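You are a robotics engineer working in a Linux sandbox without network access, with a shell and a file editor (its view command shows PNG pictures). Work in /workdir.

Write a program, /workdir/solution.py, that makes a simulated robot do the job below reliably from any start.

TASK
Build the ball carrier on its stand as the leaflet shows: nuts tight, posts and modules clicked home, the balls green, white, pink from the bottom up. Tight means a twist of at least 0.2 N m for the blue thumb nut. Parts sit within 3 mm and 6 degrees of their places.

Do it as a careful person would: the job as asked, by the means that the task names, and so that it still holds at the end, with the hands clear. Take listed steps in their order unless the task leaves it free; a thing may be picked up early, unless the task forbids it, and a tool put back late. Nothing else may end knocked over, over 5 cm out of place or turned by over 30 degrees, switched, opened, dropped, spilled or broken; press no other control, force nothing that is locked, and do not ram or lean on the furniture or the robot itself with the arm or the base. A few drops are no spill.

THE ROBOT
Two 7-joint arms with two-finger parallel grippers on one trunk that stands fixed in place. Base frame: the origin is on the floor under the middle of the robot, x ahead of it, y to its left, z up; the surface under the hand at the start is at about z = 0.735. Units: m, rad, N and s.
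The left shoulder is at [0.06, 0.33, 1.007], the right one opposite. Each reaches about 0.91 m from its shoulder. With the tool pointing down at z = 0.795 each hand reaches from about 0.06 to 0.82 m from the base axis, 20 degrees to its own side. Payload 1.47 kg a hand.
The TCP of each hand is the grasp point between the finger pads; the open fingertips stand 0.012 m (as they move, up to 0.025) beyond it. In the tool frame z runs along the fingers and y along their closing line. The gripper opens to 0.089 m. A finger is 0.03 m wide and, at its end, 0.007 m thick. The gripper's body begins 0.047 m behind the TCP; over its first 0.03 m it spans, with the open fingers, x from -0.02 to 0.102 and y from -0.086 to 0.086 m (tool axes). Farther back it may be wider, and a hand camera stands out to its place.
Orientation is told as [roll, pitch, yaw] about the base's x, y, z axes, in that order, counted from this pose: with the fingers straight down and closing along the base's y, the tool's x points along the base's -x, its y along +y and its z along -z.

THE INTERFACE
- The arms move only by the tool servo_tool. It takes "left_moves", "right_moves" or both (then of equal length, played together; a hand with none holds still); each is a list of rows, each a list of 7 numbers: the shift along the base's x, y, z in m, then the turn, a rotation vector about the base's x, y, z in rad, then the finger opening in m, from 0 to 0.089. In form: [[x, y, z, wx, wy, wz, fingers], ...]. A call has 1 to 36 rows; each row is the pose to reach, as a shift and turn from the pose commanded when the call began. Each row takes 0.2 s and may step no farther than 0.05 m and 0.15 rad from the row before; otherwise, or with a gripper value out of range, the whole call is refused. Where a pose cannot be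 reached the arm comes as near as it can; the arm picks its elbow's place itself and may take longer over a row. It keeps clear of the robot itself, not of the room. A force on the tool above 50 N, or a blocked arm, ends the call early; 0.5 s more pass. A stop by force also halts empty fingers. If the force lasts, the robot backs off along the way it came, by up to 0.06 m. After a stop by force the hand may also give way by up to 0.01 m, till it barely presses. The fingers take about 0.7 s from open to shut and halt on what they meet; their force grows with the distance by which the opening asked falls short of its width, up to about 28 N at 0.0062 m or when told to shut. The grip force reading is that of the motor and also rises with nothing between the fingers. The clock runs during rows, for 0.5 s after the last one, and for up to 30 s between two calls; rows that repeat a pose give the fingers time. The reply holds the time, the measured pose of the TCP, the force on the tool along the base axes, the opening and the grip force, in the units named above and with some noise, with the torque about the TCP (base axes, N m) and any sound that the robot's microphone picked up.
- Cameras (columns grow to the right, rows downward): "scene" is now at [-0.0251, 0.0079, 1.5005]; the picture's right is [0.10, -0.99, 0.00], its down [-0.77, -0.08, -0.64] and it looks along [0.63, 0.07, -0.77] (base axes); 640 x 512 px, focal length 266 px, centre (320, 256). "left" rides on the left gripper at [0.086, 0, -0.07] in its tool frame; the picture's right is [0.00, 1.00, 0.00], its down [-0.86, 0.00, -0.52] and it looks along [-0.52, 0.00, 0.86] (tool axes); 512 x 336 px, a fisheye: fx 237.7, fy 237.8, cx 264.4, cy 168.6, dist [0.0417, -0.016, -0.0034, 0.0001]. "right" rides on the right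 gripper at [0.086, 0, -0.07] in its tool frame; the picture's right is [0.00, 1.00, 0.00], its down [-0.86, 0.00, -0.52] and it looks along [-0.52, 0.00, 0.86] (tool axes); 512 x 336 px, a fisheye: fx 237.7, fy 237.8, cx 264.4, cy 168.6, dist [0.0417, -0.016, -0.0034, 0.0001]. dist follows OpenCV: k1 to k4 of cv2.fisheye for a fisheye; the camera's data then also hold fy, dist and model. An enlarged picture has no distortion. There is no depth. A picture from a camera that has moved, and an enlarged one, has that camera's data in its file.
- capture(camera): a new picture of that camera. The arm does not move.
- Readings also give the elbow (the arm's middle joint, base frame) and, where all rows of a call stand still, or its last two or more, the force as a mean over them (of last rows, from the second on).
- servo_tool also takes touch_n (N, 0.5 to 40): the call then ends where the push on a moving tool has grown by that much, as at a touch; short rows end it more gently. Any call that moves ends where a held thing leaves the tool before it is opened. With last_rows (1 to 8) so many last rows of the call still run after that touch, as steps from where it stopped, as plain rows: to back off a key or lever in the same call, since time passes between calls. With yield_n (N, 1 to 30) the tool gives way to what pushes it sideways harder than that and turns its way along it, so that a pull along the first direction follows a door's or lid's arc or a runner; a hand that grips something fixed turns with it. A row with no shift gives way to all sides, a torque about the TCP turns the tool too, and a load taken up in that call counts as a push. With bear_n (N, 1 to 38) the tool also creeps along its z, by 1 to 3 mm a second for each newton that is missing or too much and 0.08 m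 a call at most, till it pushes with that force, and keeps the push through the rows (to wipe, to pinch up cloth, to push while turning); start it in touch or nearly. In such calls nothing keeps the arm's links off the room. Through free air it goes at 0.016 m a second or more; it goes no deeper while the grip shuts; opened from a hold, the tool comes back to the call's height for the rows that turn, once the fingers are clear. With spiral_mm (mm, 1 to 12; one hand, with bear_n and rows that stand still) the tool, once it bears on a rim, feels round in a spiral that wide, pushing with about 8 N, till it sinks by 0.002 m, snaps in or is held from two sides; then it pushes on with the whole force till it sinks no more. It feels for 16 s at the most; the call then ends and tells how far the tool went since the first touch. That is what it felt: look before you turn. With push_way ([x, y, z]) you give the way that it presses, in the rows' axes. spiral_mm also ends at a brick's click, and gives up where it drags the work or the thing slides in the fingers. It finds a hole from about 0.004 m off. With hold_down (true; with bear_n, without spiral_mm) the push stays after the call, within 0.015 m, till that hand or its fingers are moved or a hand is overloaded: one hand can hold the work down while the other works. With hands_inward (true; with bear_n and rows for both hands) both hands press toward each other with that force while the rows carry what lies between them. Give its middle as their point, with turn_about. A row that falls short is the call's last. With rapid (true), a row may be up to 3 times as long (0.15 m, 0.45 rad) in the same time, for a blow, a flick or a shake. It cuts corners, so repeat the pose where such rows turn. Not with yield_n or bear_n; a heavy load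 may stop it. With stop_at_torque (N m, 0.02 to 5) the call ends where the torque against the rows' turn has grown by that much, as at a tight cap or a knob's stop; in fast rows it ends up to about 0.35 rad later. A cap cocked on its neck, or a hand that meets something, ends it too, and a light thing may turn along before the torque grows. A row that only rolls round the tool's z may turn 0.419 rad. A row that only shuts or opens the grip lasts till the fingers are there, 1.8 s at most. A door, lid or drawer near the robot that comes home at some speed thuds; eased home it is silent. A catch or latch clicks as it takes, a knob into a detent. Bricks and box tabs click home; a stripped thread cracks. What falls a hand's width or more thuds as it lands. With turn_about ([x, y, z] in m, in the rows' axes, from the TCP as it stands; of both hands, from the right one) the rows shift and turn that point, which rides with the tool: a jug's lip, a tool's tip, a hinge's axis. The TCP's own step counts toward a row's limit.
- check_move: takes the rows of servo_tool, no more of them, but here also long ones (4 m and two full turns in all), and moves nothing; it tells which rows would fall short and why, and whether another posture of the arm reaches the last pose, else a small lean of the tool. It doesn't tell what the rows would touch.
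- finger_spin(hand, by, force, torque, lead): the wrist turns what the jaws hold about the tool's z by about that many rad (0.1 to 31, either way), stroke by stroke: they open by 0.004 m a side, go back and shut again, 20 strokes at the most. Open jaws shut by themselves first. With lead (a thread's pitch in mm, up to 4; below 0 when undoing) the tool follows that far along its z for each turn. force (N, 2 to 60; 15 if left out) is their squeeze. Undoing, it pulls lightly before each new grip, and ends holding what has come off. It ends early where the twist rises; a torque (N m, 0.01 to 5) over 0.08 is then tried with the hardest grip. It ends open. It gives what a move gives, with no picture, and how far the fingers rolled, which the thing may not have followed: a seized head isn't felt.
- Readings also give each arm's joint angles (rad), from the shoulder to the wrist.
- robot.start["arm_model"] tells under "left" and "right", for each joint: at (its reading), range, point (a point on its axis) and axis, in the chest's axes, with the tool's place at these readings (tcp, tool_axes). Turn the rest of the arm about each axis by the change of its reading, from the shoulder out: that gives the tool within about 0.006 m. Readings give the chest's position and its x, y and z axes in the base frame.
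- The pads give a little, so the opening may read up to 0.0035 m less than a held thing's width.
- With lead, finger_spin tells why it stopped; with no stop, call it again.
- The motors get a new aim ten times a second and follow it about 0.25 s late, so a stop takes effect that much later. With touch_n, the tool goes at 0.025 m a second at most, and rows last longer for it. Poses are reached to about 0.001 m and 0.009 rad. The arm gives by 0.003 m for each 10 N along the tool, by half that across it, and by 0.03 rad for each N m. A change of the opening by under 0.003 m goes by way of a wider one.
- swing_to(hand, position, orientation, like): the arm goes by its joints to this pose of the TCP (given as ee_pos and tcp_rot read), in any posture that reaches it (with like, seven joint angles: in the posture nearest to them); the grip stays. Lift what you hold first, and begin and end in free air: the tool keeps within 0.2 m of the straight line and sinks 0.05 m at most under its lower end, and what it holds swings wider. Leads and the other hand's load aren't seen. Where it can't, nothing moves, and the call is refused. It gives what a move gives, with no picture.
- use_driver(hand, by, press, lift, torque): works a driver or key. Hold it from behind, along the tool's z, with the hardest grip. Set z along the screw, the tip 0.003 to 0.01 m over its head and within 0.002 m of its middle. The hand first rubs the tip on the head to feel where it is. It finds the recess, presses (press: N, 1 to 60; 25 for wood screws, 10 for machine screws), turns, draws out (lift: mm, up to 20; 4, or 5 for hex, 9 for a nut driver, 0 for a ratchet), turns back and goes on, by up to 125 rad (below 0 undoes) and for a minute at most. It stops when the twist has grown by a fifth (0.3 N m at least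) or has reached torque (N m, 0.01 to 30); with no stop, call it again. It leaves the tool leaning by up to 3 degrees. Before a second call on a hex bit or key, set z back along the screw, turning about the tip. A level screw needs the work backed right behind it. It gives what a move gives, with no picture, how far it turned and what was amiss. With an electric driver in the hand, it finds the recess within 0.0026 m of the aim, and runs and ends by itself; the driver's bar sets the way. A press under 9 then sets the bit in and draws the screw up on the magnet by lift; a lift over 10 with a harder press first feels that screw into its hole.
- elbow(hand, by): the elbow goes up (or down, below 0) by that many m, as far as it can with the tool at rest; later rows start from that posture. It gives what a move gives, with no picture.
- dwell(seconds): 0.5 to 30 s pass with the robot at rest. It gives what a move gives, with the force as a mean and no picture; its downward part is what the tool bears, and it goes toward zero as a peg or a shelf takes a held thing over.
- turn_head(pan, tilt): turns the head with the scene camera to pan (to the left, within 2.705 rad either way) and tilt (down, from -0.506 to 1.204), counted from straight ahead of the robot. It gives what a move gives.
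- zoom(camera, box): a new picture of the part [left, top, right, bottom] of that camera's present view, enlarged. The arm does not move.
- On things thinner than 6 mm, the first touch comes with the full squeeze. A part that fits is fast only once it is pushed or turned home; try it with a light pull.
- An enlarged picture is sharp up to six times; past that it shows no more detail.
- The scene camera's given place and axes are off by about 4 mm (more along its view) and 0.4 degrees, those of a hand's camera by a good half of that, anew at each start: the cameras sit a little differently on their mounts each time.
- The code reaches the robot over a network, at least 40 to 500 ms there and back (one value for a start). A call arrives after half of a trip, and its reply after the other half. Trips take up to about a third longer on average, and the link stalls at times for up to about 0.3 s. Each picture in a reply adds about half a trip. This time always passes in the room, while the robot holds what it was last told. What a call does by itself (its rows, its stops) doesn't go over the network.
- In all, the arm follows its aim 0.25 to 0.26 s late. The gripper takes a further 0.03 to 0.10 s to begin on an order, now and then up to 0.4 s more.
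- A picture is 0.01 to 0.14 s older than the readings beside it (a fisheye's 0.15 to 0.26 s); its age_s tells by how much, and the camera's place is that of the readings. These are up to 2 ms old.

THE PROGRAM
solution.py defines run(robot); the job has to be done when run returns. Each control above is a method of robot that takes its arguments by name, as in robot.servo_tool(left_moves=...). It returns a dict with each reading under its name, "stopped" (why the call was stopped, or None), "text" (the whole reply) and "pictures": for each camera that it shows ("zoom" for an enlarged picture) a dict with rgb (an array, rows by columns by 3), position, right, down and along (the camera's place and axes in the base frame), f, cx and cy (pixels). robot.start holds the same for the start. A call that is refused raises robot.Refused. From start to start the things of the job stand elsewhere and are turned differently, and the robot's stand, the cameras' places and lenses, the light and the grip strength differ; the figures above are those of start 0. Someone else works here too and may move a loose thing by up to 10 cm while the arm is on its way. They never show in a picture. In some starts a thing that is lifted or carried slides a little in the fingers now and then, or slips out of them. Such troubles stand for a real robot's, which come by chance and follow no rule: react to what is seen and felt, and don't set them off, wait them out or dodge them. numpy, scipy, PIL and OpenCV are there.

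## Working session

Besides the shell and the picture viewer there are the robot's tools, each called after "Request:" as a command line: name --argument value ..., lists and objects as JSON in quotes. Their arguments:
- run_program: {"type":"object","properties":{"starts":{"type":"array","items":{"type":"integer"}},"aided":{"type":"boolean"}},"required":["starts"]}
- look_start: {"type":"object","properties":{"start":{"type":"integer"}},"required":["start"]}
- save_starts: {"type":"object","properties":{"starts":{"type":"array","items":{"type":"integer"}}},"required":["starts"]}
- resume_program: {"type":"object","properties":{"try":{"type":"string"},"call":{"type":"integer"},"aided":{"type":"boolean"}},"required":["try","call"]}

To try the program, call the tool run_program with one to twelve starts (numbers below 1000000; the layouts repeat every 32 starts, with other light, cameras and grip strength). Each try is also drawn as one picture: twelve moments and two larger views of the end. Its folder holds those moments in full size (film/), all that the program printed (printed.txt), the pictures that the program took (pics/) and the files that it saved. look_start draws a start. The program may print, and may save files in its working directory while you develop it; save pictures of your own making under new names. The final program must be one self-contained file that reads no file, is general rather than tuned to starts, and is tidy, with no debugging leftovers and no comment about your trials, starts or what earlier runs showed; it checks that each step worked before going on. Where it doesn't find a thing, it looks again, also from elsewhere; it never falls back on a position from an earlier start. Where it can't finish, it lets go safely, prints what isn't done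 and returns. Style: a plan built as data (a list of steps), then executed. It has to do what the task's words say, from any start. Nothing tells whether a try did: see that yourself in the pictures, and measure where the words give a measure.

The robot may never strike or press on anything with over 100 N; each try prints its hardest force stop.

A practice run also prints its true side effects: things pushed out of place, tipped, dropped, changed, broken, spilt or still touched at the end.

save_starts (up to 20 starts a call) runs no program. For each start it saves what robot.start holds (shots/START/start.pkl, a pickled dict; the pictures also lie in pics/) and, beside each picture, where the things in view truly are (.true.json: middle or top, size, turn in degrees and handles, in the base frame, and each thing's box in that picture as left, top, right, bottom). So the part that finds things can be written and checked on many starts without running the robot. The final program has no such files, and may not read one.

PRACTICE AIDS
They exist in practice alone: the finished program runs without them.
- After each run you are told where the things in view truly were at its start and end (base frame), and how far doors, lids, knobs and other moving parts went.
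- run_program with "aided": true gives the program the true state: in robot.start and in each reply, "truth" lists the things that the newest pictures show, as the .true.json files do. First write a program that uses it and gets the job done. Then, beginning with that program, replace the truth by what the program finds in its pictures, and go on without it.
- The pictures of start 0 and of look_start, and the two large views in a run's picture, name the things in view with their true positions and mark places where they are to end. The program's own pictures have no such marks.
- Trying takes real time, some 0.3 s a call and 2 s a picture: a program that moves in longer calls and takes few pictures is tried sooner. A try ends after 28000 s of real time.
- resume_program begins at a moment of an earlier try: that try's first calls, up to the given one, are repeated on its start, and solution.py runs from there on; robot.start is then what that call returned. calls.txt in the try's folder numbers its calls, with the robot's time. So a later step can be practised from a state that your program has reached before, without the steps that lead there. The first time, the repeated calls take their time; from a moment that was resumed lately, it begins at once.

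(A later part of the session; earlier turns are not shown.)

```bash
cd /workdir && cat src/30_vision.py src/40_arm.py
```

```text
# ------------------------------------------------------------------ vision

# Warmth (log red/blue) and greenness of each colour, counted from the bench top's own,
# and the range of its brightness as a multiple of the bench top's.
COLOURS = {
    "yellow": (1.30, 0.42, 0.3, 9), "orange": (1.35, 0.02, 0.3, 9), "red": (1.10, -0.40, 0.2, 9),
    "purple": (0.30, -0.43, 0.1, 0.85), "pink": (0.41, -0.31, 0.55, 9),
    "green": (0.25, 0.44, 0.2, 9), "teal": (-0.28, 0.28, 0.15, 9), "blue": (-0.60, -0.03, 0.15, 9),
    "wood": (0.70, 0.06, 0.3, 9), "brass": (0.62, 0.13, 0.3, 9), "cream": (0.26, 0.025, 0.55, 9),
    "white": (0.18, 0.0, 0.6, 9), "pale": (0.19, 0.06, 0.5, 9), "grey": (0.12, 0.05, 0.5, 9),
}
GREEN_WEIGHT = 1.5


class View:
    """A picture, with its camera's pose (right, down, along) corrected for the mount's error."""

    def __init__(self, picture, mount=None, bench=None):
        self.picture = picture
        axes = np.column_stack([picture["right"], picture["down"], picture["along"]])
        self.given = pose(picture["position"], rotation=Rotation.from_matrix(axes).as_matrix())
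        self.remount(np.eye(4) if mount is None else mount)
        self.rgb = cv2.GaussianBlur(picture["rgb"].astype(np.float32), (0, 0), 0.7) + 8
        self.bench = self.bench_colour() if bench is None else bench
        self.fields = {}

    def remount(self, mount):
        self.frame = self.given @ mount
        self.eye = self.frame[:3, 3]

    def bench_colour(self):
        """The colour of the bench top, which is the bluish part of a wide picture."""
        pixels = self.rgb[::4, ::4].reshape(-1, 3)
        pixels = pixels[pixels.mean(1) > 0.55 * np.percentile(pixels.mean(1), 80)]
        blueness = pixels[:, 2] / pixels[:, 0]
        low, high = np.percentile(blueness, [72, 92])
        return np.median(pixels[(blueness >= low) & (blueness <= high)], axis=0)

    def project(self, points):
        """Pixel coordinates of points in the base frame."""
        picture = self.picture
        local = (points - self.eye) @ self.frame[:3, :3]
        scale = 1 / np.maximum(local[..., 2], 1e-6)
        if picture.get("model") == "fisheye":
            off = np.maximum(length(local[..., :2]), 1e-9)
            angle = np.arctan2(off, local[..., 2])
            scale = angle * np.polyval([*picture["dist"][::-1], 1], angle ** 2) / off
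        focal = [picture["f"], picture.get("fy", picture["f"])]
        return local[..., :2] * scale[..., None] * focal + [picture["cx"], picture["cy"]]

    def on_level(self, pixels, height):
        """The points at that height which these pixels of an enlarged picture show."""
        flat = (pixels - [self.picture["cx"], self.picture["cy"]]) / self.picture["f"]
        rays = flat @ self.frame[:3, :2].T + self.frame[:3, 2]
        return self.eye + rays * ((height - self.eye[2]) / rays[..., 2])[..., None]

    def shows(self, points, border=2):
        pixels = self.project(points)
        size = np.array(self.rgb.shape[1::-1])
        return np.all((pixels > border) & (pixels < size - border), axis=-1)

    def pixel_size(self, point):
        return length(point - self.eye) / self.picture["f"]

    def field(self, colour, blur=0):
        """How much each pixel looks like the colour, from 0 to 1."""
        if (colour, blur) not in self.fields:
            self.fields[colour, blur] = (cv2.GaussianBlur(self.field(colour), (0, 0), blur) if blur
                                         else likeness(self.rgb / self.bench, colour))
        return self.fields[colour, blur]

    def sample(self, colours, points, blur=0):
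        """The fields' values at the points, whose first axis goes with the colours."""
        pixels = (self.project(points) - 0.5).astype(np.float32).reshape(len(points), -1, 2)
        values = np.zeros(pixels.shape[:2], np.float32)
        for colour in set(colours):
            rows = colours == colour
            values[rows] = cv2.remap(self.field(colour, blur), pixels[rows], None,
                                     cv2.INTER_LINEAR, borderMode=cv2.BORDER_REPLICATE)
        return values.reshape(points.shape[:-1])


def likeness(relative, colour):
    if colour.startswith("not "):
        return 1 - likeness(relative, colour[4:])
    bright = relative.mean(-1)
    red, green, blue = np.moveaxis(np.log(relative), -1, 0)
    warm, greenish = red - blue, GREEN_WEIGHT * (green - (red + blue) / 2)
    if colour == "dark":
        return (np.clip((0.85 - bright) / 0.55, 0, 1)
                * np.clip((0.55 - np.hypot(warm, greenish)) / 0.2, 0, 1)).astype(np.float32)
    a, b, darkest, brightest = COLOURS[colour]
    b *= GREEN_WEIGHT
    strength = np.hypot(a, b)
    along = (warm * a + greenish * b) / strength
    aside = (warm * b - greenish * a) / (0.3 * np.maximum(along, strength) + 0.03)
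    result = np.clip(along / strength, 0, 1) * np.exp(-aside ** 4)
    result *= np.clip((1.45 * strength + 0.15 - along) / 0.1, 0, 1)
    result *= np.clip((bright - darkest) / 0.1, 0, 1) * np.clip((brightest - bright) / 0.2, 0, 1)
    return result.astype(np.float32)


def outline(view, shape, frame, others=()):
    """Points, outward normals and colours of the edges of a shape that a view should show."""
    cores, tangents, first, second, rounding, colours, marks = shape.edges
    cores = apply(frame, cores)
    tangents, first, second = (v @ frame[:3, :3].T for v in (tangents, first, second))
    rays = unit(cores - view.eye)
    normals = unit(np.cross(tangents, rays))
    normals *= np.sign(dot(normals, np.where(marks[:, None], second, first + second)))[:, None]
    points = cores + rounding[:, None] * normals
    keep = np.where(marks, dot(first, rays) < -0.2, dot(first, rays) * dot(second, rays) < 0)
    keep &= view.shows(points, 5)
    points, normals, rays, colours, marks = (v[keep] for v in (points, normals, rays, colours, marks))
    beside = points + np.where(marks[:, None], -1.5 * rays, 0.8 * normals) * MM
    keep = shape.struck(frame, beside, -rays) < 0
    behind = shape.struck(frame, beside, rays)
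    keep &= marks | (behind < 0) | (shape.solid_colours[behind] != colours)
    for other, other_frame in others:
        keep[keep] = other.struck(other_frame, (beside - 2 * MM * rays)[keep], -rays[keep]) < 0
    return points[keep], normals[keep], colours[keep]


def edge_offsets(view, points, normals, colours, reach):
    """How far along each normal the colour ends in the picture, and how clearly."""
    step = max(0.7 * view.pixel_size(points.mean(0)), 0.1 * MM)
    count = int(reach / step) + 2
    gap = max(2, int(round(0.35 * MM / step)))
    offsets = np.arange(-count - gap, count + gap + 1) * step
    values = view.sample(colours, points[:, None] + offsets[:, None] * normals[:, None])
    drops = sum(values[:, gap - k:-gap - k] - np.roll(values, -k, 1)[:, gap:-gap]
                for k in range(1, gap + 1)) / gap
    offsets = offsets[gap:-gap]
    best = np.argmax(drops * (1 - 0.4 * (offsets / offsets[-1]) ** 2), axis=1)
    inner = np.clip(best, 1, len(offsets) - 2)
    before, peak, after = (drops[np.arange(len(points)), inner + k] for k in (-1, 0, 1))
    shift = np.clip((before - after) / np.minimum(2 * (before - 2 * peak + after), -1e-6), -1, 1)
    return offsets[inner] + shift * step, np.clip((peak - 0.06) / 0.12, 0, 1) * (best == inner)


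def robust_step(jacobian, offsets, weights, scale, spread_of, away):
    """Least squares that ignores outliers, with each unknown held to its prior by spread_of."""
    prior = np.diag((0.3 * MM / np.asarray(spread_of)) ** 2)
    step = np.zeros(len(prior))
    for widen in (3, 2, 1.4, 1, 1):
        trust = weights * np.clip(1 - ((offsets - jacobian @ step) / (scale * widen)) ** 2, 0, 1) ** 2
        step = np.linalg.solve(jacobian.T @ (trust[:, None] * jacobian) + prior,
                               jacobian.T @ (trust * offsets) - prior @ away)
    return step


LYING = (1, 1, 1e-5, 1e-5, 1e-5, 1)      # how freely a fit may shift and turn a thing


def fit(views, shape, start, freedom=LYING, others=(), reaches=(3, 2, 1.2, 1.2), axes=np.eye(3)):
    """Refine a pose against the views' edges. Gives it with the share of edges that agree.

    freedom holds the spread allowed along and about the given axes.
    """
    frame, away = start, np.zeros(6)
    for reach in reaches:
        rows, offsets, weights, tolerance = [], [], [], 0.5 * MM
        for view in views:
            points, normals, colours = outline(view, shape, frame, others)
            if len(points):
                found, clear = edge_offsets(view, points, normals, colours, reach * MM)
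                rows.append(np.hstack([normals @ axes, np.cross(points - frame[:3, 3], normals) @ axes]))
                offsets.append(found)
                weights.append(clear)
                tolerance = max(tolerance, view.pixel_size(frame[:3, 3]))
        if sum(map(len, rows)) < 12:
            return start, 0.0
        rows, offsets, weights = map(np.concatenate, (rows, offsets, weights))
        step = robust_step(rows, offsets, weights, max(reach * MM / 2, tolerance), freedom, away)
        frame, away = moved(frame, axes @ step[:3], axes @ step[3:]), away + step
    return frame, float(np.mean(weights * (np.abs(offsets - rows @ step) < tolerance)))


def match(view, shape, guess, shift, yaws=(0.0,), others=(), grain=None):
    """Try a shape at shifts and yaws round a guess; gives the best pose and its score."""
    grain = grain or max(shift / 9, 1.3 * view.pixel_size(guess[:3, 3]))
    blur = round(0.6 * grain / view.pixel_size(guess[:3, 3]) * 2) / 2
    line = np.arange(-np.ceil(shift / grain), np.ceil(shift / grain) + 1) * grain
    shifts = np.stack(np.meshgrid(line, line, [0.0]), -1).reshape(-1, 3)
    best = guess, 0.0
    for yaw in yaws:
        frame = moved(guess, rotation_vector=UP * yaw)
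        points, normals, colours = outline(view, shape, frame, others)
        if len(points) < 12:
            continue
        few = slice(None, None, len(points) // 160 + 1)
        points, normals, colours = points[few, None] + shifts, normals[few, None], colours[few]
        drops = (view.sample(colours, points - grain * normals, blur)
                 - view.sample(colours, points + grain * normals, blur))
        scores = np.clip(drops, -0.2, 0.5).mean(0) * 2
        if scores.max() > best[1]:
            best = moved(frame, shifts[scores.argmax()]), float(scores.max())
    return best


def calibrate(views, shape, start, others=()):
    """The error of a camera's mount, from views of one level thing from several sides."""
    mount, frame, away = np.eye(4), start, np.zeros(9)
    spread_of = [1, 1, 1] + [5 * MM] * 3 + [0.01] * 3
    own = [fit([view], shape, match(view, shape, start, 9 * MM, np.radians([-2, 0, 2]), others)[0],
               (1, 1, 3 * MM, 1e-5, 1e-5, 1), others)[0] for view in views]
    for stage in range(5):
        rows, offsets, weights = [], [], []
        for view, own_frame in zip(views, own):
            seen_at = own_frame if stage == 0 else frame
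            points, normals, colours = outline(view, shape, seen_at, others)
            found, clear = edge_offsets(view, points, normals, colours, 1.2 * MM)
            modelled = apply(frame @ inverse(seen_at), points)
            axes = view.frame[:3, :3]
            rows.append(np.hstack([normals[:, :2], np.cross(points - frame[:3, 3], normals)[:, 2:],
                                   -normals @ axes, -np.cross(points - view.eye, normals) @ axes]))
            offsets.append(found + dot(points - modelled, normals))
            weights.append(clear)
        rows, offsets, weights = map(np.concatenate, (rows, offsets, weights))
        step = robust_step(rows, offsets, weights, (6 if stage == 0 else 0.6) * MM, spread_of, away)
        frame, away = moved(frame, [*step[:2], 0], UP * step[2]), away + step
        mount = mount @ pose(step[3:6], rotation=turn(step[6:]))
        for view in views:
            view.remount(mount)
    return mount, frame, float(np.mean(weights * (np.abs(offsets - rows @ step) < 0.5 * MM)))
# -------------------------------------------------------------------- arms

POINTING_DOWN = np.diag([-1.0, 1.0, -1.0])
CAMERA = pose([0.086, 0.0, -0.07], rotation=np.array(
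    [[0.0, -0.8557, -0.5174], [1.0, 0.0, 0.0], [0.0, -0.5174, 0.8557]]))
OPEN = 0.089
UPPER_ARM, FOREARM = 0.2977, 0.3512
WRIST_BACK, WRIST_ASIDE = 0.247, 0.076      # the wrist's pivot, from the TCP
FOREARM_KINK = 0.2225                       # between the forearm and its rolling axis


def tip_reach(opening):
    """How far the fingertips stand beyond the TCP."""
    return float(np.interp(opening, [0.0, 0.014, 0.034, 0.054, 0.07, 0.089],
                           [0.0245, 0.0252, 0.0248, 0.0223, 0.0188, 0.0125]))


def tool_axes(yaw, lean=(0, 0, 0)):
    """The axes of a tool that points down at this yaw and is then leant by a rotation vector."""
    return turn(lean) @ turn(UP * yaw) @ POINTING_DOWN


def yaw_and_lean(tool):
    axis = np.cross(-UP, tool[:3, 2])
    lean = unit(axis) * np.arctan2(length(axis), -tool[2, 2])
    return yaw_of(turn(-lean) @ tool[:3, :3] @ POINTING_DOWN), lean


def backed(tool, distance):
    """The tool drawn back along its own axis."""
    return moved(tool, -distance * tool[:3, 2])


def glide(start, end, step=0.04, angle=0.12):
    """Poses on the straight, shortest way from start (left out) to end."""
    shift, twist = end[:3, 3] - start[:3, 3], turn_between(start, end)
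    count = int(max(length(shift) / step, length(twist) / angle)) + 1
    return [moved(start, shift * k / count, twist * k / count) for k in range(1, count + 1)]


@dataclass
class Posture:
    elbow: np.ndarray
    wrist: np.ndarray
    slack: float        # how much farther the arm could stretch
    bend: float         # between forearm and tool; the wrist is singular at 0
    roll: float         # of the last joint; it ends just short of 0 and of a full turn

    def workable(self, slack=0.006, roll=0.2):
        return (self.slack > slack and self.slack < 0.47 and 0.22 < self.bend < 2.4
                and roll < self.roll < 2 * np.pi - roll)


class Arm:
    """One arm with its gripper and camera."""

    def __init__(self, link, side):
        self.link, self.side = link, side
        self.sign = 1 if side == "left" else -1
        self.shoulder = np.array([0.06, self.sign * 0.33, 1.007])
        self.aim = self.tool
        self.opening = OPEN
        self.mount = np.eye(4)
        self.bench = View(link.robot.start["pictures"][side]).bench
        self.lens = link.robot.start["pictures"][side]

    def reading(self, name):
        return np.array(self.link.readings[f"{self.side}_{name}"])

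    @property
    def tool(self):
        axes = Rotation.from_euler("xyz", self.reading("tcp_rot")).as_matrix() @ POINTING_DOWN
        return pose(self.reading("ee_pos"), rotation=axes)

    @property
    def width(self):
        return float(self.reading("gripper_width"))

    def bearing(self, point):
        return np.arctan2(*(point - self.shoulder)[1::-1])

    def posture(self, tool):
        """How the arm stands, elbow up, with the tool at that pose."""
        axis = tool[:3, 2]
        forearm = unit(self.shoulder - tool[:3, 3]) * [1, 1, 0]
        for _ in range(4):
            aside = unit(forearm - axis * (forearm @ axis))
            wrist = tool[:3, 3] - WRIST_BACK * axis + WRIST_ASIDE * aside
            span = length(self.shoulder - wrist)
            inward = (self.shoulder - wrist) / span
            upward = unit(UP - inward * inward[2])
            rise = np.arccos(np.clip((span ** 2 + FOREARM ** 2 - UPPER_ARM ** 2) / (2 * span * FOREARM), -1, 1))
            forearm = inward * np.cos(rise + FOREARM_KINK) + upward * np.sin(rise + FOREARM_KINK)
        elbow = wrist + FOREARM * (inward * np.cos(rise) + upward * np.sin(rise))
        bend = np.arccos(np.clip(-forearm @ axis, -1, 1))
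        if np.cross(forearm, axis) @ np.cross(inward, upward) > 0:
            bend = -bend
        roll = np.arctan2(aside @ tool[:3, 1], aside @ tool[:3, 0]) % (2 * np.pi)
        return Posture(elbow, wrist, UPPER_ARM + FOREARM - span, bend, roll)

    def sweep(self, start, end, roll=None):
        """Poses from start (left out) to end that turn the wrist the way its end stops allow."""
        (yaw0, lean0), (yaw1, lean1) = yaw_and_lean(start), yaw_and_lean(end)
        roll = self.posture(start).roll if roll is None else roll
        expected = (self.posture(end).roll - roll + self.bearing(end[:3, 3]) - self.bearing(start[:3, 3]))
        twist = expected + wrap(yaw1 - yaw0 - expected)
        shift = end[:3, 3] - start[:3, 3]
        count = int(max(length(shift) / 0.035, (abs(twist) + length(lean1 - lean0)) / 0.13)) + 1
        return [pose(start[:3, 3] + shift * t, rotation=tool_axes(yaw0 + twist * t, lean0 + (lean1 - lean0) * t))
                for t in np.arange(1, count + 1) / count]

    @property
    def roll(self):
        return np.pi + self.sign * self.reading("joint angles")[6]

    def follow(self, poses, still=0, **options):
        """Lead the tool through the poses. Gives None, or why it stopped short."""
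        poses = list(poses) + [poses[-1]] * still
        while poses:
            rows = []
            for target in poses[:36]:
                twist = turn_between(self.aim, target)
                if rows and length(twist) > 2.9:
                    break
                rows.append([*map(float, target[:3, 3] - self.aim[:3, 3]), *map(float, twist), self.opening])
            reply = self.link.call("servo_tool", **{f"{self.side}_moves": rows}, **options)
            trouble = reply["stopped"] or ("out of reach" if "out of reach" in reply["text"] else None)
            self.aim = self.tool if trouble or "bear_n" in options else poses[len(rows) - 1]
            if trouble:
                return trouble
            poses = poses[len(rows):]
        return None

    def slide(self, target, step=0.03, still=0, **options):
        return self.follow(glide(self.aim, target, step), still, **options)

    def settle(self, target, within=0.6 * MM, lever=0.03, tries=5):
        """Nudge the tool till its readings say that it stands at the target."""
        for _ in range(tries):
            off = length(target[:2, 3] - self.tool[:2, 3]) + lever * length(turn_between(self.tool, target))
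            if off < within and abs(target[2, 3] - self.tool[2, 3]) < 2 * within:
                break
            self.aim = self.tool
            self.slide(target, still=2)
        self.aim = target

    def set_fingers(self, opening, rows=1):
        self.opening = float(np.clip(opening, 0.0, OPEN))
        return self.follow([self.aim] * rows)

    def look(self, points, border=8):
        """An enlarged view of the points through this arm's camera."""
        camera = self.tool @ CAMERA
        lens = dict(self.lens, position=camera[:3, 3], right=camera[:3, 0], down=camera[:3, 1], along=camera[:3, 2])
        pixels = View(lens, bench=self.bench).project(points)
        view = View(self.link.zoom(self.side, pixels, border, self.lens), self.mount, self.bench)
        view.tool = view.given @ inverse(CAMERA)
        return view


class Link:
    """The robot's controls, with the newest readings and sounds."""

    def __init__(self, robot):
        self.robot = robot
        self.readings = robot.start

    def call(self, control, **arguments):
        reply = getattr(self.robot, control)(**arguments)
        if "left_ee_pos" in reply:
            self.readings = reply
        return reply

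    def zoom(self, camera, pixels, border, lens):
        """An enlarged picture of the box round these pixels."""
        size = np.array(lens["rgb"].shape[1::-1])
        middle = np.clip((pixels.min(0) + pixels.max(0)) / 2, 24, size - 24)
        half = np.maximum((pixels.max(0) - pixels.min(0)) / 2 + border, 40)
        box = [*np.maximum(middle - half, 0), *np.minimum(middle + half, size)]
        return self.call("zoom", camera=camera, box=[int(v) for v in box])["pictures"]["zoom"]
```

```bash
cd /workdir && cat dev/common.py dev/models.py dev/geo.py dev/mont.py; cat solution.py | head -150; ls runs/006_start0 runs/005_start0/pics | head -60
```

```text
import glob, pickle, sys, inspect
for f in sorted(glob.glob('/workdir/src/*.py')): exec(compile(open(f).read(),f,'exec'))
exec(open('/workdir/dev/models.py').read())
sys.path.insert(0,'/workdir/dev')
from orth import pack
np.set_printoptions(precision=2,suppress=True,linewidth=200)
def draw(view,shape,frame,others=(),scale=1.0,reach=1.5,im=None):
    if im is None: im=(255*(view.picture['rgb'][:,:,::-1]/255.)**0.75).astype(np.uint8)
    im=cv2.resize(im,None,fx=scale,fy=scale,interpolation=cv2.INTER_AREA if scale<1 else cv2.INTER_CUBIC)
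    P,N,C=outline(view,shape,frame,others)
    if len(P):
        o,w=edge_offsets(view,P,N,C,reach*MM)
        for (u,v),oo,ww in zip((view.project(P)*scale-0.5),o,w):
            cv2.circle(im,(int(u*8),int(v*8)),8,(0,255,0) if ww>0.5 and abs(oo)<max(0.5*MM,view.pixel_size(P[0])) else (0,0,255),-1,cv2.LINE_AA,3)
    return im
def fitdims(views,builder,frame,names,freedom=LYING,reaches=(3,2,1.2,1,1),pitch=2.5,**init):
    d={k:v.default for k,v in inspect.signature(builder).parameters.items()}; d.update(init); d0=dict(d)
    frames=frame if isinstance(frame,list) else [frame]; groups=views if isinstance(frame,list) else [views]
    for reach in reaches:
        sh=Shape(builder(**d),pitch); alts=[Shape(builder(**{**d,k:d[k]+1e-5}),pitch) for k in names]
        R=[];O=[];W=[]
        for gi,(vs,fr) in enumerate(zip(groups,frames)):
          for v in vs:
            P,N,C=outline(v,sh,fr)
            if not len(P): continue
            o,w=edge_offsets(v,P,N,C,reach*MM)
            cores=apply(fr,sh.edges[0]); rr=sh.edges[4]
            idx=np.array([np.argmin(length(cores+rr[:,None]*n-p)) for p,n in zip(P,N)])
            cols=[(dot((a.edges[0]-sh.edges[0])[idx]@fr[:3,:3].T,N)+(a.edges[4]-rr)[idx])/1e-8 if len(a.edges[0])==len(rr) else np.zeros(len(P)) for a in alts]
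            Jp=np.zeros((len(P),6*len(frames))); Jp[:,6*gi:6*gi+6]=np.hstack([N,np.cross(P-fr[:3,3],N)])
            R.append(np.hstack([Jp,np.array(cols).T.reshape(len(P),-1)]));O.append(o);W.append(w)
        R,O,W=map(np.concatenate,(R,O,W))
        st=robust_step(R,O,W,max(reach/2,0.5)*MM,[*freedom]*len(frames)+[3*MM]*len(names),np.r_[np.zeros(6*len(frames)),[(d[k]-d0[k])*MM for k in names]])
        frames=[moved(fr,st[6*i:6*i+3],st[6*i+3:6*i+6]) for i,fr in enumerate(frames)]
        for k,s in zip(names,st[6*len(frames):]): d[k]+=s/MM
    res=O-R@st; ok=(W>0.5)&(abs(res)<0.5*MM)
    print(builder.__name__,{k:round(float(d[k]),2) for k in names},'inl %.2f rms %.3f'%(ok.mean(),res[ok].std()/MM),[(f[:3,3]*1000,round(np.degrees(yaw_of(f)),1)) for f in frames])
    return Shape(builder(**d),pitch),(frames if isinstance(frame,list) else frames[0])
def show_mount(m): return m[:3,3]*1000, np.degrees(turn_between(np.eye(4),m))
S=(-1,1)
def deck(t=10,ds=5.5,dp=9.0,dn=9.2,hx=-116,hy=8,bx=38,by=16,mx=110,my=12,px=-20,ps=26,pd=6,ph=6.2,pr=1.5,L=260,W=54,WW=70,sx=70,sy=20):
    return [block('grey',(0,0,t/2),(L,W,t),4), block('grey',(px,0,t/2),(WW,WW,t),4)]+\
      [rod('dark',(x,s*sy,t),ds,0) for x in (-100,-90,-80,-70,-60,60,70,80,90) for s in S]+\
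      [rod('dark',(px+a*ps,b*ps,t),dp,0) for a in S for b in S]+[rod('dark',(s*sx,0,t),dn,0) for s in S]+\
      [rod('dark',(x,s*y,t+ph/2-1),pd,ph+2,rim=pr) for x,y in ((hx,hy),(bx,by),(mx,my)) for s in S]
def chassis(L=260,ry=23,rw=8,rh=24,bx=-136,bl=12,bw=54,bh=20,bz=12,br=2,fl=164,fx=0,ft=4,sx=70,st=46,sd=8,boss=14,bossh=22,h1x=-30,h1d=9,h2x=30,h2d=14,slot=110,sw=7,sz=14):
    out=[block('purple',(bx,0,bz),(bl,bw,bh),br,br), block('dark',(fx,0,ft/2),(fl,38,ft))]
    for s in S:
        out+=[block('dark',(0,s*ry,rh/2),(L,rw,rh)), rod('dark',(s*sx,0,bossh/2),boss,bossh), rod('not dark',(s*sx,0,(st+bossh)/2),sd,st-bossh,rim=0.8)]
    out+=[rod('not dark',(h1x,0,ft),h1d,0),rod('not dark',(h2x,0,ft),h2d,0)]
    return out
def stand(L=150,W=62,t=4,l=110,w=54,h=22,x1=-30,x2=30,d1=5,d2=10,ph=10,cx=0,sx=66,sy=20,sd=7):
    return [block('wood',(0,0,t/2),(L,W,t)),block('wood',(cx,0,h/2),(l,w,h)),rod('not wood',(x1,0,h+ph/2),d1,ph,rim=1),rod('not wood',(x2,0,h+ph/2),d2,ph,rim=1)]+[rod('not wood',(a*sx,b*sy,t+1),sd,0) for a in S for b in S]
def wheelset(D=55,w=12,w2=18,D2=50,y=49,sd=14,sl=34):
    return [rod('dark',(0,s*y,0),D,w,'y') for s in S]+[rod('dark',(0,s*y,0),D2,w2,'y') for s in S]+[rod('cream',(0,0,0),sd,sl,'y'),rod('',(0,0,0),6,100,'y')]
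def teal(D=64,d=54,t=10,p=26,ld=19,hd=13,c='teal'):
    return [rod(c,(0,0,t/2),D,t,bore=d)]+[rod(c,(a*p,b*p,t/2),ld,t,bore=hd) for a in S for b in S]
def purple(D=64,d=54,t=10,p=26,ld=18,hd=8.5): return teal(D,d,t,p,ld,hd,'purple')
def cross(p=26,t=6,w=17.5,hd=8.5,kd=20,kh=24,kr=2):
    return [rod('orange',(0,0,kh/2),kd,kh,rim=kr)]+[rod('orange',(a*p,b*p,t/2),w,t,bore=hd) for a in S for b in S]+[block('orange',(0,0,t/2),(p*2.828-9,w,t),yaw=s*np.pi/4) for s in S]
def battery(a=34,b=52,h=22,r=1.5,z0=6,a2=33,b2=51,py=12):
    return [block('yellow',(0,0,(h+z0)/2),(a,b,h-z0),r,r),block('yellow',(0,0,z0/2),(a2,b2,z0),1.5,0.5)]+[rod('yellow',(0,s*py,h+3),6,10,rim=2.5) for s in S]
def headlamp(a=22,b=30,h=30,r=2,z0=6,a2=21,b2=29,lz=18,ld=19,lx=-15,ll=8):
    return [block('red',(0,0,(h+z0)/2),(a,b,h-z0),r,r),block('red',(0,0,z0/2),(a2,b2,z0),1.5,0.5),rod('',(lx,0,lz),ld,ll,'x')]
def receiver(a=34,b=48,h=21,r=1.5,z0=6,a2=33,b2=47,wa=24,wb=16,wh=21,wy=0):
    return [block('pale',(0,0,(h+z0)/2),(a,b,h-z0),r,r),block('pale',(0,0,z0/2),(a2,b2,z0),1.5,0.5),block('teal',(0,wy,wh),(wa,wb,0))]
def nut(D=25.3,h=15,bd=12,bi=8.3):
    return [rod('blue',(0,0,h/2),D,h,rim=0.7),rod('brass',(0,0,h),bd,0)]
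def motor(z=22.5,D=24.4,gD=25,y0=-26,y1=7,y2=27,r0=39,r1=53,rD=23,c0=-30,cD=22,bw=20,bl=38,bh=6,by=0):
    return [rod('white',(0,(y0+y1)/2,z),D,y1-y0,'y'),rod('brass',(0,(y1+y2)/2,z),gD,y2-y1,'y'),rod('orange',(0,(r0+r1)/2,z),rD,r1-r0,'y',rim=0.5),rod('dark',(0,(c0+y0)/2,z),cD,y0-c0,'y'),block('dark',(0,by,bh/2),(bw,bl,bh),1,1),block('',(0,by,bh+3),(bw-4,bl-3,8)),rod('',(0,32,z),4,14,'y')]
def posts(p=46,z0=14,z1=84,z2=166,z3=189,d0=15,d1=12,d2=7,L=196,W=30):
    return [block('wood',(0,0,z0/2),(W,L,z0))]+[r for k in (-1.5,-.5,.5,1.5) for r in (rod('cream',(0,k*p,(z0+z1)/2),d0,z1-z0),rod('cream',(0,k*p,(z1+z2)/2),d1,z2-z1),rod('cream',(0,k*p,(z2+z3)/2),d2,z3-z2,rim=1.5))]
import json, numpy as np, cv2
def load(path):
    j = json.load(open(path.replace('.png','.json')))
    p = {k:(np.array(v) if isinstance(v,list) else v) for k,v in j.items()}
    p['rgb'] = cv2.imread(path)[:,:,::-1].copy()
    return p
def ray(p,u,v):
    x=(u-p['cx'])/p['f']; y=(v-p['cy'])/p.get('fy',p['f'])
    if p.get('model')=='fisheye':
        td=np.hypot(x,y); t=td; k=p['dist']
        for _ in range(10): t=td/(1+k[0]*t**2+k[1]*t**4+k[2]*t**6+k[3]*t**8)
        s=np.tan(t)/max(td,1e-9); x*=s;y*=s
    d=p['along']+x*p['right']+y*p['down']
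    return d/np.linalg.norm(d)
def hit(p,u,v,z):
    d=ray(p,u,v); return p['position']+d*(z-p['position'][2])/d[2]
def tri(obs):
    A=np.zeros((3,3)); b=np.zeros(3)
    for p,u,v in obs:
        d=ray(p,u,v); M=np.eye(3)-np.outer(d,d); A+=M; b+=M@p['position']
    return np.linalg.solve(A,b)
import sys, cv2, numpy as np
out=sys.argv[1]; cols=int(sys.argv[2]); sc=float(sys.argv[3]); ims=[cv2.imread(f) for f in sys.argv[4:]]
ims=[cv2.resize(i,None,fx=sc,fy=sc,interpolation=cv2.INTER_AREA if sc<1 else cv2.INTER_CUBIC) for i in ims]
for i,f in zip(ims,sys.argv[4:]): cv2.putText(i,f.split('/')[-1][:-4] if 'shots' not in f else f.split('/')[1],(3,14),0,0.45,(0,255,255),1)
H=max(i.shape[0] for i in ims); W=max(i.shape[1] for i in ims)
rows=(len(ims)+cols-1)//cols
M=np.zeros((rows*H,cols*W,3),np.uint8)
for k,i in enumerate(ims): M[k//cols*H:k//cols*H+i.shape[0],k%cols*W:k%cols*W+i.shape[1]]=i
cv2.imwrite(out,M)
import numpy as np, cv2
from scipy.spatial.transform import Rotation as Rot
R0 = np.diag([-1.0, 1.0, -1.0])
def toolR(roll=0, pitch=0, yaw=0):
    return Rot.from_euler('xyz', [roll, pitch, yaw]).as_matrix() @ R0
class X:
    def __init__(s, robot):
        s.r = robot; s.last = robot.start
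        s.w = {h: min(0.089, s.last[h+'_gripper_width']) for h in ('left','right')}
    def pose(s, h):
        return np.array(s.last[h+'_ee_pos']), toolR(*s.last[h+'_tcp_rot'])
    def call(s, name, **k):
        r = getattr(s.r, name)(**k)
        if 'left_ee_pos' in r: s.last = r
        return r
    def show(s, h, tag=''):
        r = s.last
        print(tag, 't', r['clock'], h, r[h+'_ee_pos'], r[h+'_tcp_rot'], 'F', r[h+'_contact_force'], 'M', r[h+'_moment'], 'w', r[h+'_gripper_width'], r[h+'_finger_force'], 'q', r[h+'_joint angles'], 'STOP' if r['stopped'] else '', r['stopped'] or '')
    def extra(s):
        keep = [l for l in s.last['text'].split('\n') if not l.startswith(('left_','right_','chest','head','clock','left joints','right joints'))]
        if keep: print('   ', keep)
    def go(s, h, p=None, R=None, w=None, step=0.04, rstep=0.12, n=None, hold=0, **k):
        p0, Rc = s.pose(h)
        d = np.zeros(3) if p is None else np.array(p)-p0
        rv = np.zeros(3) if R is None else Rot.from_matrix(R @ Rc.T).as_rotvec()
        if w is not None: s.w[h] = w
        n = n or max(1, int(np.ceil(max(np.linalg.norm(d)/step, np.linalg.norm(rv)/rstep))))
        n = min(n, 36-hold)
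        rows = [[*map(float, d*(i+1)/n), *map(float, rv*(i+1)/n), float(s.w[h])] for i in range(n)]
        rows += [rows[-1]]*hold
        r = s.call('servo_tool', **{h+'_moves': rows}, **k)
        s.show(h); s.extra()
        return r
    def rel(s, h, d, **k):
        return s.go(h, s.pose(h)[0]+np.array(d), **k)
    def pic(s, cam, box=None):
        if box is None: return s.r.capture(camera=cam)['pictures'][cam]
        return s.r.zoom(camera=cam, box=box)['pictures']['zoom']
    def camto(s, h, campos, R):
        return s.go(h, np.array(campos) - R @ np.array([0.086,0,-0.07]), R)
def project(p, P):
    d = np.array(P) - p['position']
    x, y, z = d @ p['right'], d @ p['down'], d @ p['along']
    if p.get('model') == 'fisheye':
        r = np.hypot(x, y); t = np.arctan2(r, z); k = p['dist']
        td = t*(1+k[0]*t**2+k[1]*t**4+k[2]*t**6+k[3]*t**8)
        return p['cx']+p['f']*td*x/r, p['cy']+p['fy']*td*y/r
    return p['cx']+p['f']*x/z, p['cy']+p['f']*y/z
def box(u, v, half):
    return [int(u-half), int(v-half*0.8), int(u+half), int(v+half*0.8)]
SH = {'left': np.array([0.06,0.33,1.007]), 'right': np.array([0.06,-0.33,1.007])}
def az(h,p): return np.arctan2(p[1]-SH[h][1], p[0]-SH[h][0])
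def split(R):
    z = R[:,2]; ax = np.cross([0,0,-1.0], z); s = np.linalg.norm(ax)
    lean = ax/s*np.arctan2(s,-z[2]) if s>1e-9 else np.zeros(3)
    M = Rot.from_rotvec(-lean).as_matrix() @ R @ R0
    return np.arctan2(M[1,0],M[0,0]), lean
def join(yaw, lean): return Rot.from_rotvec(lean).as_matrix() @ toolR(0,0,yaw)
def travel(x, h, p, R, w=None):
    p0,Rc = x.pose(h); p=np.array(p,float)
    y0,l0 = split(Rc); y1,l1 = split(R)
    j7 = x.last[h+'_joint angles'][6]
    psi0 = np.pi + (j7 if h=='left' else -j7)
    y0 = y0 + 2*np.pi*np.round((psi0+az(h,p0)-y0)/(2*np.pi))
    y1 = az(h,p) + (y1-az(h,p))%(2*np.pi)
    n = int(np.ceil(max(np.linalg.norm(p-p0)/0.04, (abs(y1-y0)+np.linalg.norm(l1-l0))/0.13, 1)))
    if w is not None: x.w[h]=w
    pb,Rb = p0,Rc
    for a in range(0,n,20):
        rows=[]
        for i in range(a+1,min(n,a+20)+1):
            t=i/n; pp=p0+(p-p0)*t; RR=join(y0+(y1-y0)*t,l0+(l1-l0)*t)
            rows.append([*map(float,pp-pb),*map(float,Rot.from_matrix(RR@Rb.T).as_rotvec()),x.w[h]])
        if a+20>=n: rows+= [rows[-1]]*2
        x.call('servo_tool', **{h+'_moves':rows}); pb,Rb=pp,RR
        x.extra()
    x.show(h)
def view(x,h,P,yaw,elev,dist,rad,pitch=0):
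    R = toolR(0,pitch,yaw)
    c = np.array(P)+dist*np.array([-np.cos(elev)*np.cos(yaw),-np.cos(elev)*np.sin(yaw),np.sin(elev)])
    travel(x,h,c-R@np.array([0.086,0,-0.07]),R)
    p,R = x.pose(h); cam = dict(robot_start_pics[h])
    cam['position']=p+R@np.array([0.086,0,-0.07]); cam['right']=R[:,1]; cam['down']=R@np.array([-0.8557,0,-0.5174]); cam['along']=R@np.array([-0.5174,0,0.8557])
    u,v=project(cam,P); half=cam['f']*np.arctan(rad/dist)
    b=[max(0,int(u-half)),max(0,int(v-half)),min(512,int(u+half)),min(336,int(v+half))]
    z=x.pic(h,b)
    LOG.append(dict(hand=h,tool=(p,R),box=b,P=P,pic=z))
LOG=[]
robot_start_pics={}
import pickle
def run(robot):
    x = X(robot); robot_start_pics.update(robot.start['pictures'])
    T = {}
    for t in robot.start['truth']: T.setdefault(t['name'],[]).append(t)
    travel(x,'right',[0.35,-0.45,1.05],toolR(0,0,-0.6))
    def shots(h,name,P,rad,views):
        for yaw,el,d in views:
            view(x,h,P,np.radians(yaw),np.radians(el),d,rad); LOG[-1]['name']=name
    d=T['cart deck'][0]['centre']
    shots('left','deck',d,0.14,[(0,70,0.26),(90,70,0.26),(180,70,0.26),(270,70,0.26)])
    for dy in (0.07,-0.07):
        shots('left','deck',[d[0],d[1]+dy,d[2]],0.075,[(10,72,0.19)])
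    c=T['cart chassis'][0]['centre']
    for dy in (0.07,-0.07):
        shots('left','chassis',[c[0],c[1]+dy,c[2]],0.08,[(60,72,0.2),(60,45,0.24)])
    for n,r in (('teal rack frame',0.06),('rack cross',0.06),('battery block',0.045),('headlamp',0.04)):
        shots('left',n,T[n][0]['centre'],r,[(40,76,0.18),(130,45,0.22),(220,45,0.22)])
    shots('left','purple',T['purple rack frame'][0]['centre'],0.06,[(10,72,0.19),(10,45,0.24)])
    shots('left','wheelset',T['wheelset'][1]['centre'],0.075,[(20,72,0.2),(80,45,0.24)])
    shots('left','stand',[0.51,0.17,0.75],0.1,[(0,72,0.22),(0,45,0.24),(90,50,0.24)])
    shots('left','nut',T['blue thumb nut'][1]['centre'],0.03,[(0,70,0.18),(0,45,0.22)])
    travel(x,'left',[0.35,0.5,1.05],toolR(0,0,0.9))
    shots('right','deck',d,0.14,[(0,70,0.26),(-90,70,0.26),(-180,70,0.26),(90,70,0.26)])
    for n,r in (('drive motor',0.06),('receiver block',0.045)):
        shots('right',n,T[n][0]['centre'],r,[(-10,76,0.18),(-80,45,0.22),(-190,45,0.22)])
    shots('right','posts',[0.57,-0.12,0.82],0.13,[(0,40,0.3),(-40,40,0.3)])
    pickle.dump(LOG,open('survey8.pkl','wb'))
runs/005_start0/pics:
000_left.json
000_left.png
000_right.json
000_right.png
000_scene.json
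000_scene.png
003_zoom.json
003_zoom.png
005_zoom.json
005_zoom.png
006_zoom.json
006_zoom.png
007_zoom.json
007_zoom.png
008_zoom.json
008_zoom.png
010_zoom.json
010_zoom.png
011_zoom.json
011_zoom.png
012_zoom.json
012_zoom.png
014_zoom.json
014_zoom.png
015_zoom.json
015_zoom.png
017_zoom.json
017_zoom.png
020_zoom.json
020_zoom.png
022_zoom.json
022_zoom.png
024_zoom.json
024_zoom.png
027_zoom.json
027_zoom.png
029_zoom.json
029_zoom.png
032_zoom.json
032_zoom.png
034_zoom.json
034_zoom.png

runs/006_start0:
calls.txt
film
film.png
pics
printed.txt
solution.py
```

View /workdir/start0/pics/000_scene.png

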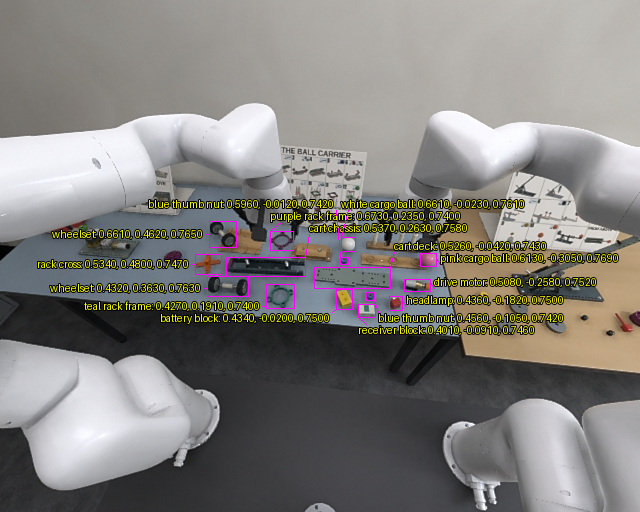

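```bash
cd /workdir && ls runs/003_start0/pics runs/004_start0/pics | grep png | tr '\n' ' '; python dev/mont.py /tmp/m.png 5 0.5 runs/003_start0/pics/*zoom.png runs/004_start0/pics/*zoom.png; cat shots/0/pics/000_scene.true.json | head -60
```

```text
000_left.png 000_right.png 000_scene.png 004_scene.png 005_zoom.png 006_zoom.png 007_zoom.png 008_zoom.png 009_zoom.png 010_zoom.png 011_zoom.png 000_left.png 000_right.png 000_scene.png 003_left.png 004_zoom.png 006_zoom.png 008_left.png 009_zoom.png 010_zoom.png 013_left.png 014_zoom.png 015_zoom.png {"time_s": 0.0, "things": [{"name": "cart chassis", "centre": [0.537, 0.263, 0.758], "size": [0.272, 0.054, 0.046], "yaw": -87.0, "tilt": 0, "foot_top_z": [0.735, 0.781], "box": [226, 257, 305, 276]}, {"name": "wheelset", "centre": [0.432, 0.363, 0.763], "size": [0.055, 0.116, 0.055], "yaw": -1.0, "tilt": 0, "foot_top_z": [0.735, 0.79], "box": [207, 276, 248, 296]}, {"name": "wheelset", "centre": [0.661, 0.462, 0.765], "size": [0.055, 0.116, 0.055], "yaw": -41.0, "tilt": 2, "foot_top_z": [0.735, 0.795], "box": [209, 221, 236, 247]}, {"name": "cart deck", "centre": [0.526, -0.042, 0.743], "size": [0.26, 0.07, 0.016], "yaw": -91.0, "tilt": 0, "foot_top_z": [0.735, 0.751], "box": [314, 267, 390, 288]}, {"name": "teal rack frame", "centre": [0.427, 0.191, 0.74], "size": [0.071, 0.071, 0.01], "yaw": -108.0, "tilt": 0, "foot_top_z": [0.735, 0.745], "box": [266, 284, 294, 308]}, {"name": "purple rack frame", "centre": [0.673, 0.235, 0.74], "size": [0.07, 0.07, 0.01], "yaw": 140.0, "tilt": 0, "foot_top_z": [0.735, 0.745], "box": [270, 231, 293, 250]}, {"name": "green cargo ball", "centre": [0.791, -0.236, 0.761], "size": [0.052, 0.052, 0.052], "yaw": -53.0, "tilt": 0, "foot_top_z": [0.735, 0.787]}, {"name": "white cargo ball", "centre":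 [0.661, -0.023, 0.761], "size": [0.052, 0.052, 0.052], "yaw": 99.0, "tilt": 0, "foot_top_z": [0.735, 0.787], "box": [341, 237, 355, 251]}, {"name": "pink cargo ball", "centre": [0.613, -0.305, 0.769], "size": [0.052, 0.052, 0.052], "yaw": 81.0, "tilt": 0, "foot_top_z": [0.743, 0.795], "box": [420, 253, 436, 266]}, {"name": "rack cross", "centre": [0.534, 0.48, 0.747], "size": [0.07, 0.07, 0.024], "yaw": 64.0, "tilt": 0, "foot_top_z": [0.735, 0.759], "box": [195, 254, 221, 274]}, {"name": "blue thumb nut", "centre": [0.456, -0.105, 0.742], "size": [0.026, 0.026, 0.015], "yaw": 48.0, "tilt": 0, "foot_top_z": [0.735, 0.75], "box": [366, 292, 374, 300]}, {"name": "blue thumb nut", "centre": [0.596, -0.012, 0.742], "size": [0.026, 0.026, 0.015], "yaw": 75.0, "tilt": 0, "foot_top_z": [0.735, 0.75], "box": [340, 257, 348, 264]}, {"name": "drive motor", "centre": [0.508, -0.258, 0.752], "size": [0.025, 0.083, 0.035], "yaw": 173.0, "tilt": 0, "foot_top_z": [0.735, 0.77], "box": [404, 279, 430, 291]}, {"name": "battery block", "centre": [0.434, -0.02, 0.75], "size": [0.034, 0.052, 0.03], "yaw": 115.0, "tilt": 0, "foot_top_z": [0.735, 0.765], "box": [336, 289, 352, 309]}, {"name": "receiver block", "centre": [0.401, -0.091, 0.746], "size": [0.034, 0.048, 0.022], "yaw": -175.0, "tilt": 0, "foot_top_z": [0.735, 0.757], "box": [358, 304, 375, 317]}, {"name": "headlamp", "centre": [0.436, -0.182, 0.75], "size": [0.03, 0.03, 0.03], "yaw": -156.0, "tilt": 0, "foot_top_z": [0.735, 0.765], "box": [389, 296, 402, 310]}]}
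```

View /tmp/m.png

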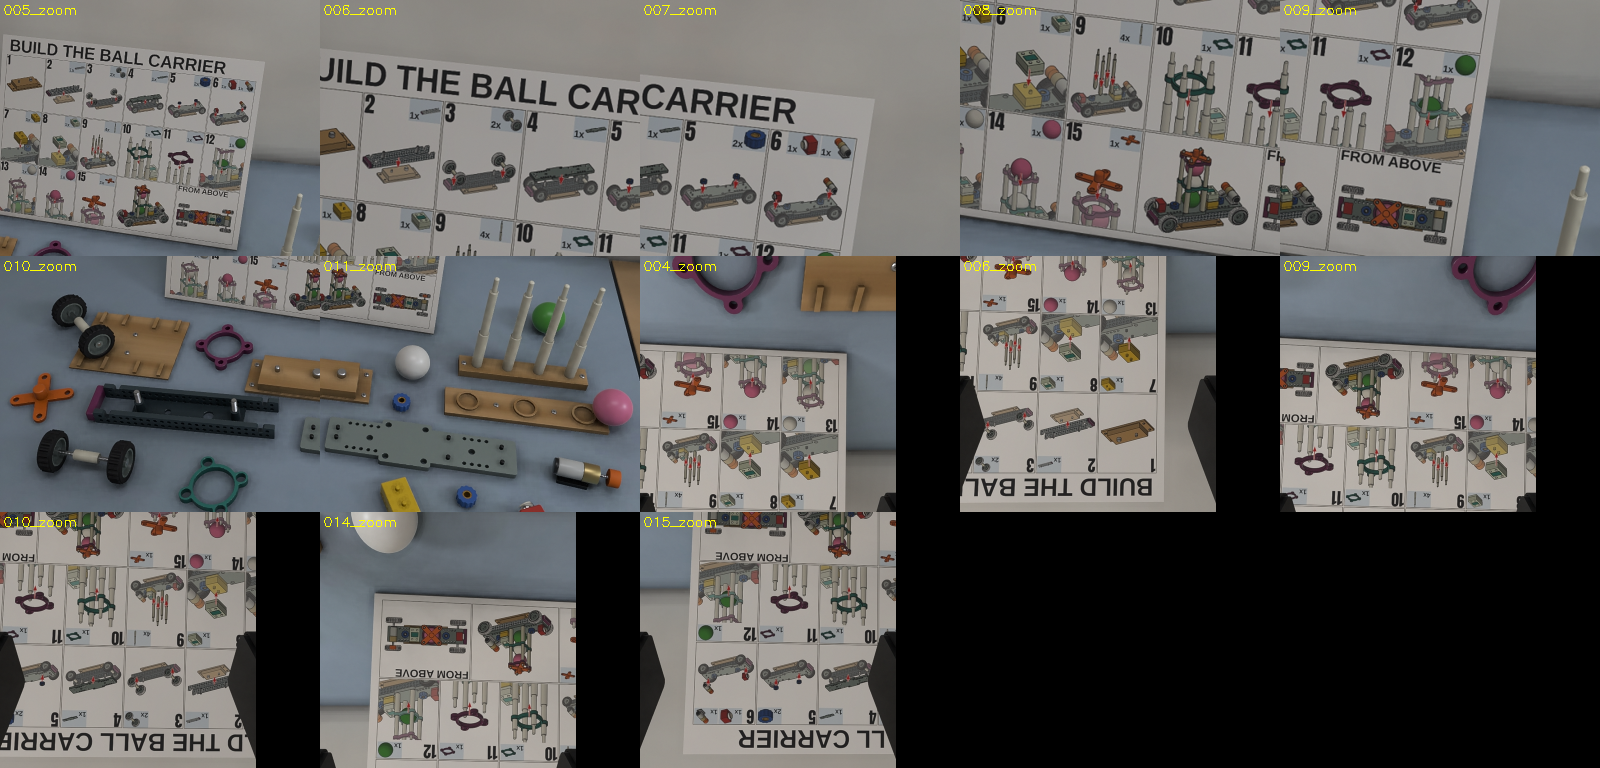

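```bash
cd /workdir && python - <<'E'
import cv2,numpy as np
a=cv2.imread('runs/004_start0/pics/014_zoom.png')[::-1,::-1]
b=cv2.imread('runs/003_start0/pics/010_zoom.png'); c=cv2.imread('runs/003_start0/pics/011_zoom.png')
a=cv2.resize(a[120:340,0:420],None,fx=3,fy=3,interpolation=cv2.INTER_CUBIC)
M=np.zeros((660+512,1280,3),np.uint8); M[:660,:1260]=a; M[660:,:640]=b; M[660:,640:]=c
cv2.imwrite('/tmp/m.png',(255*(M/255.)**0.7).astype(np.uint8))
E
```

```text
(no output)
```

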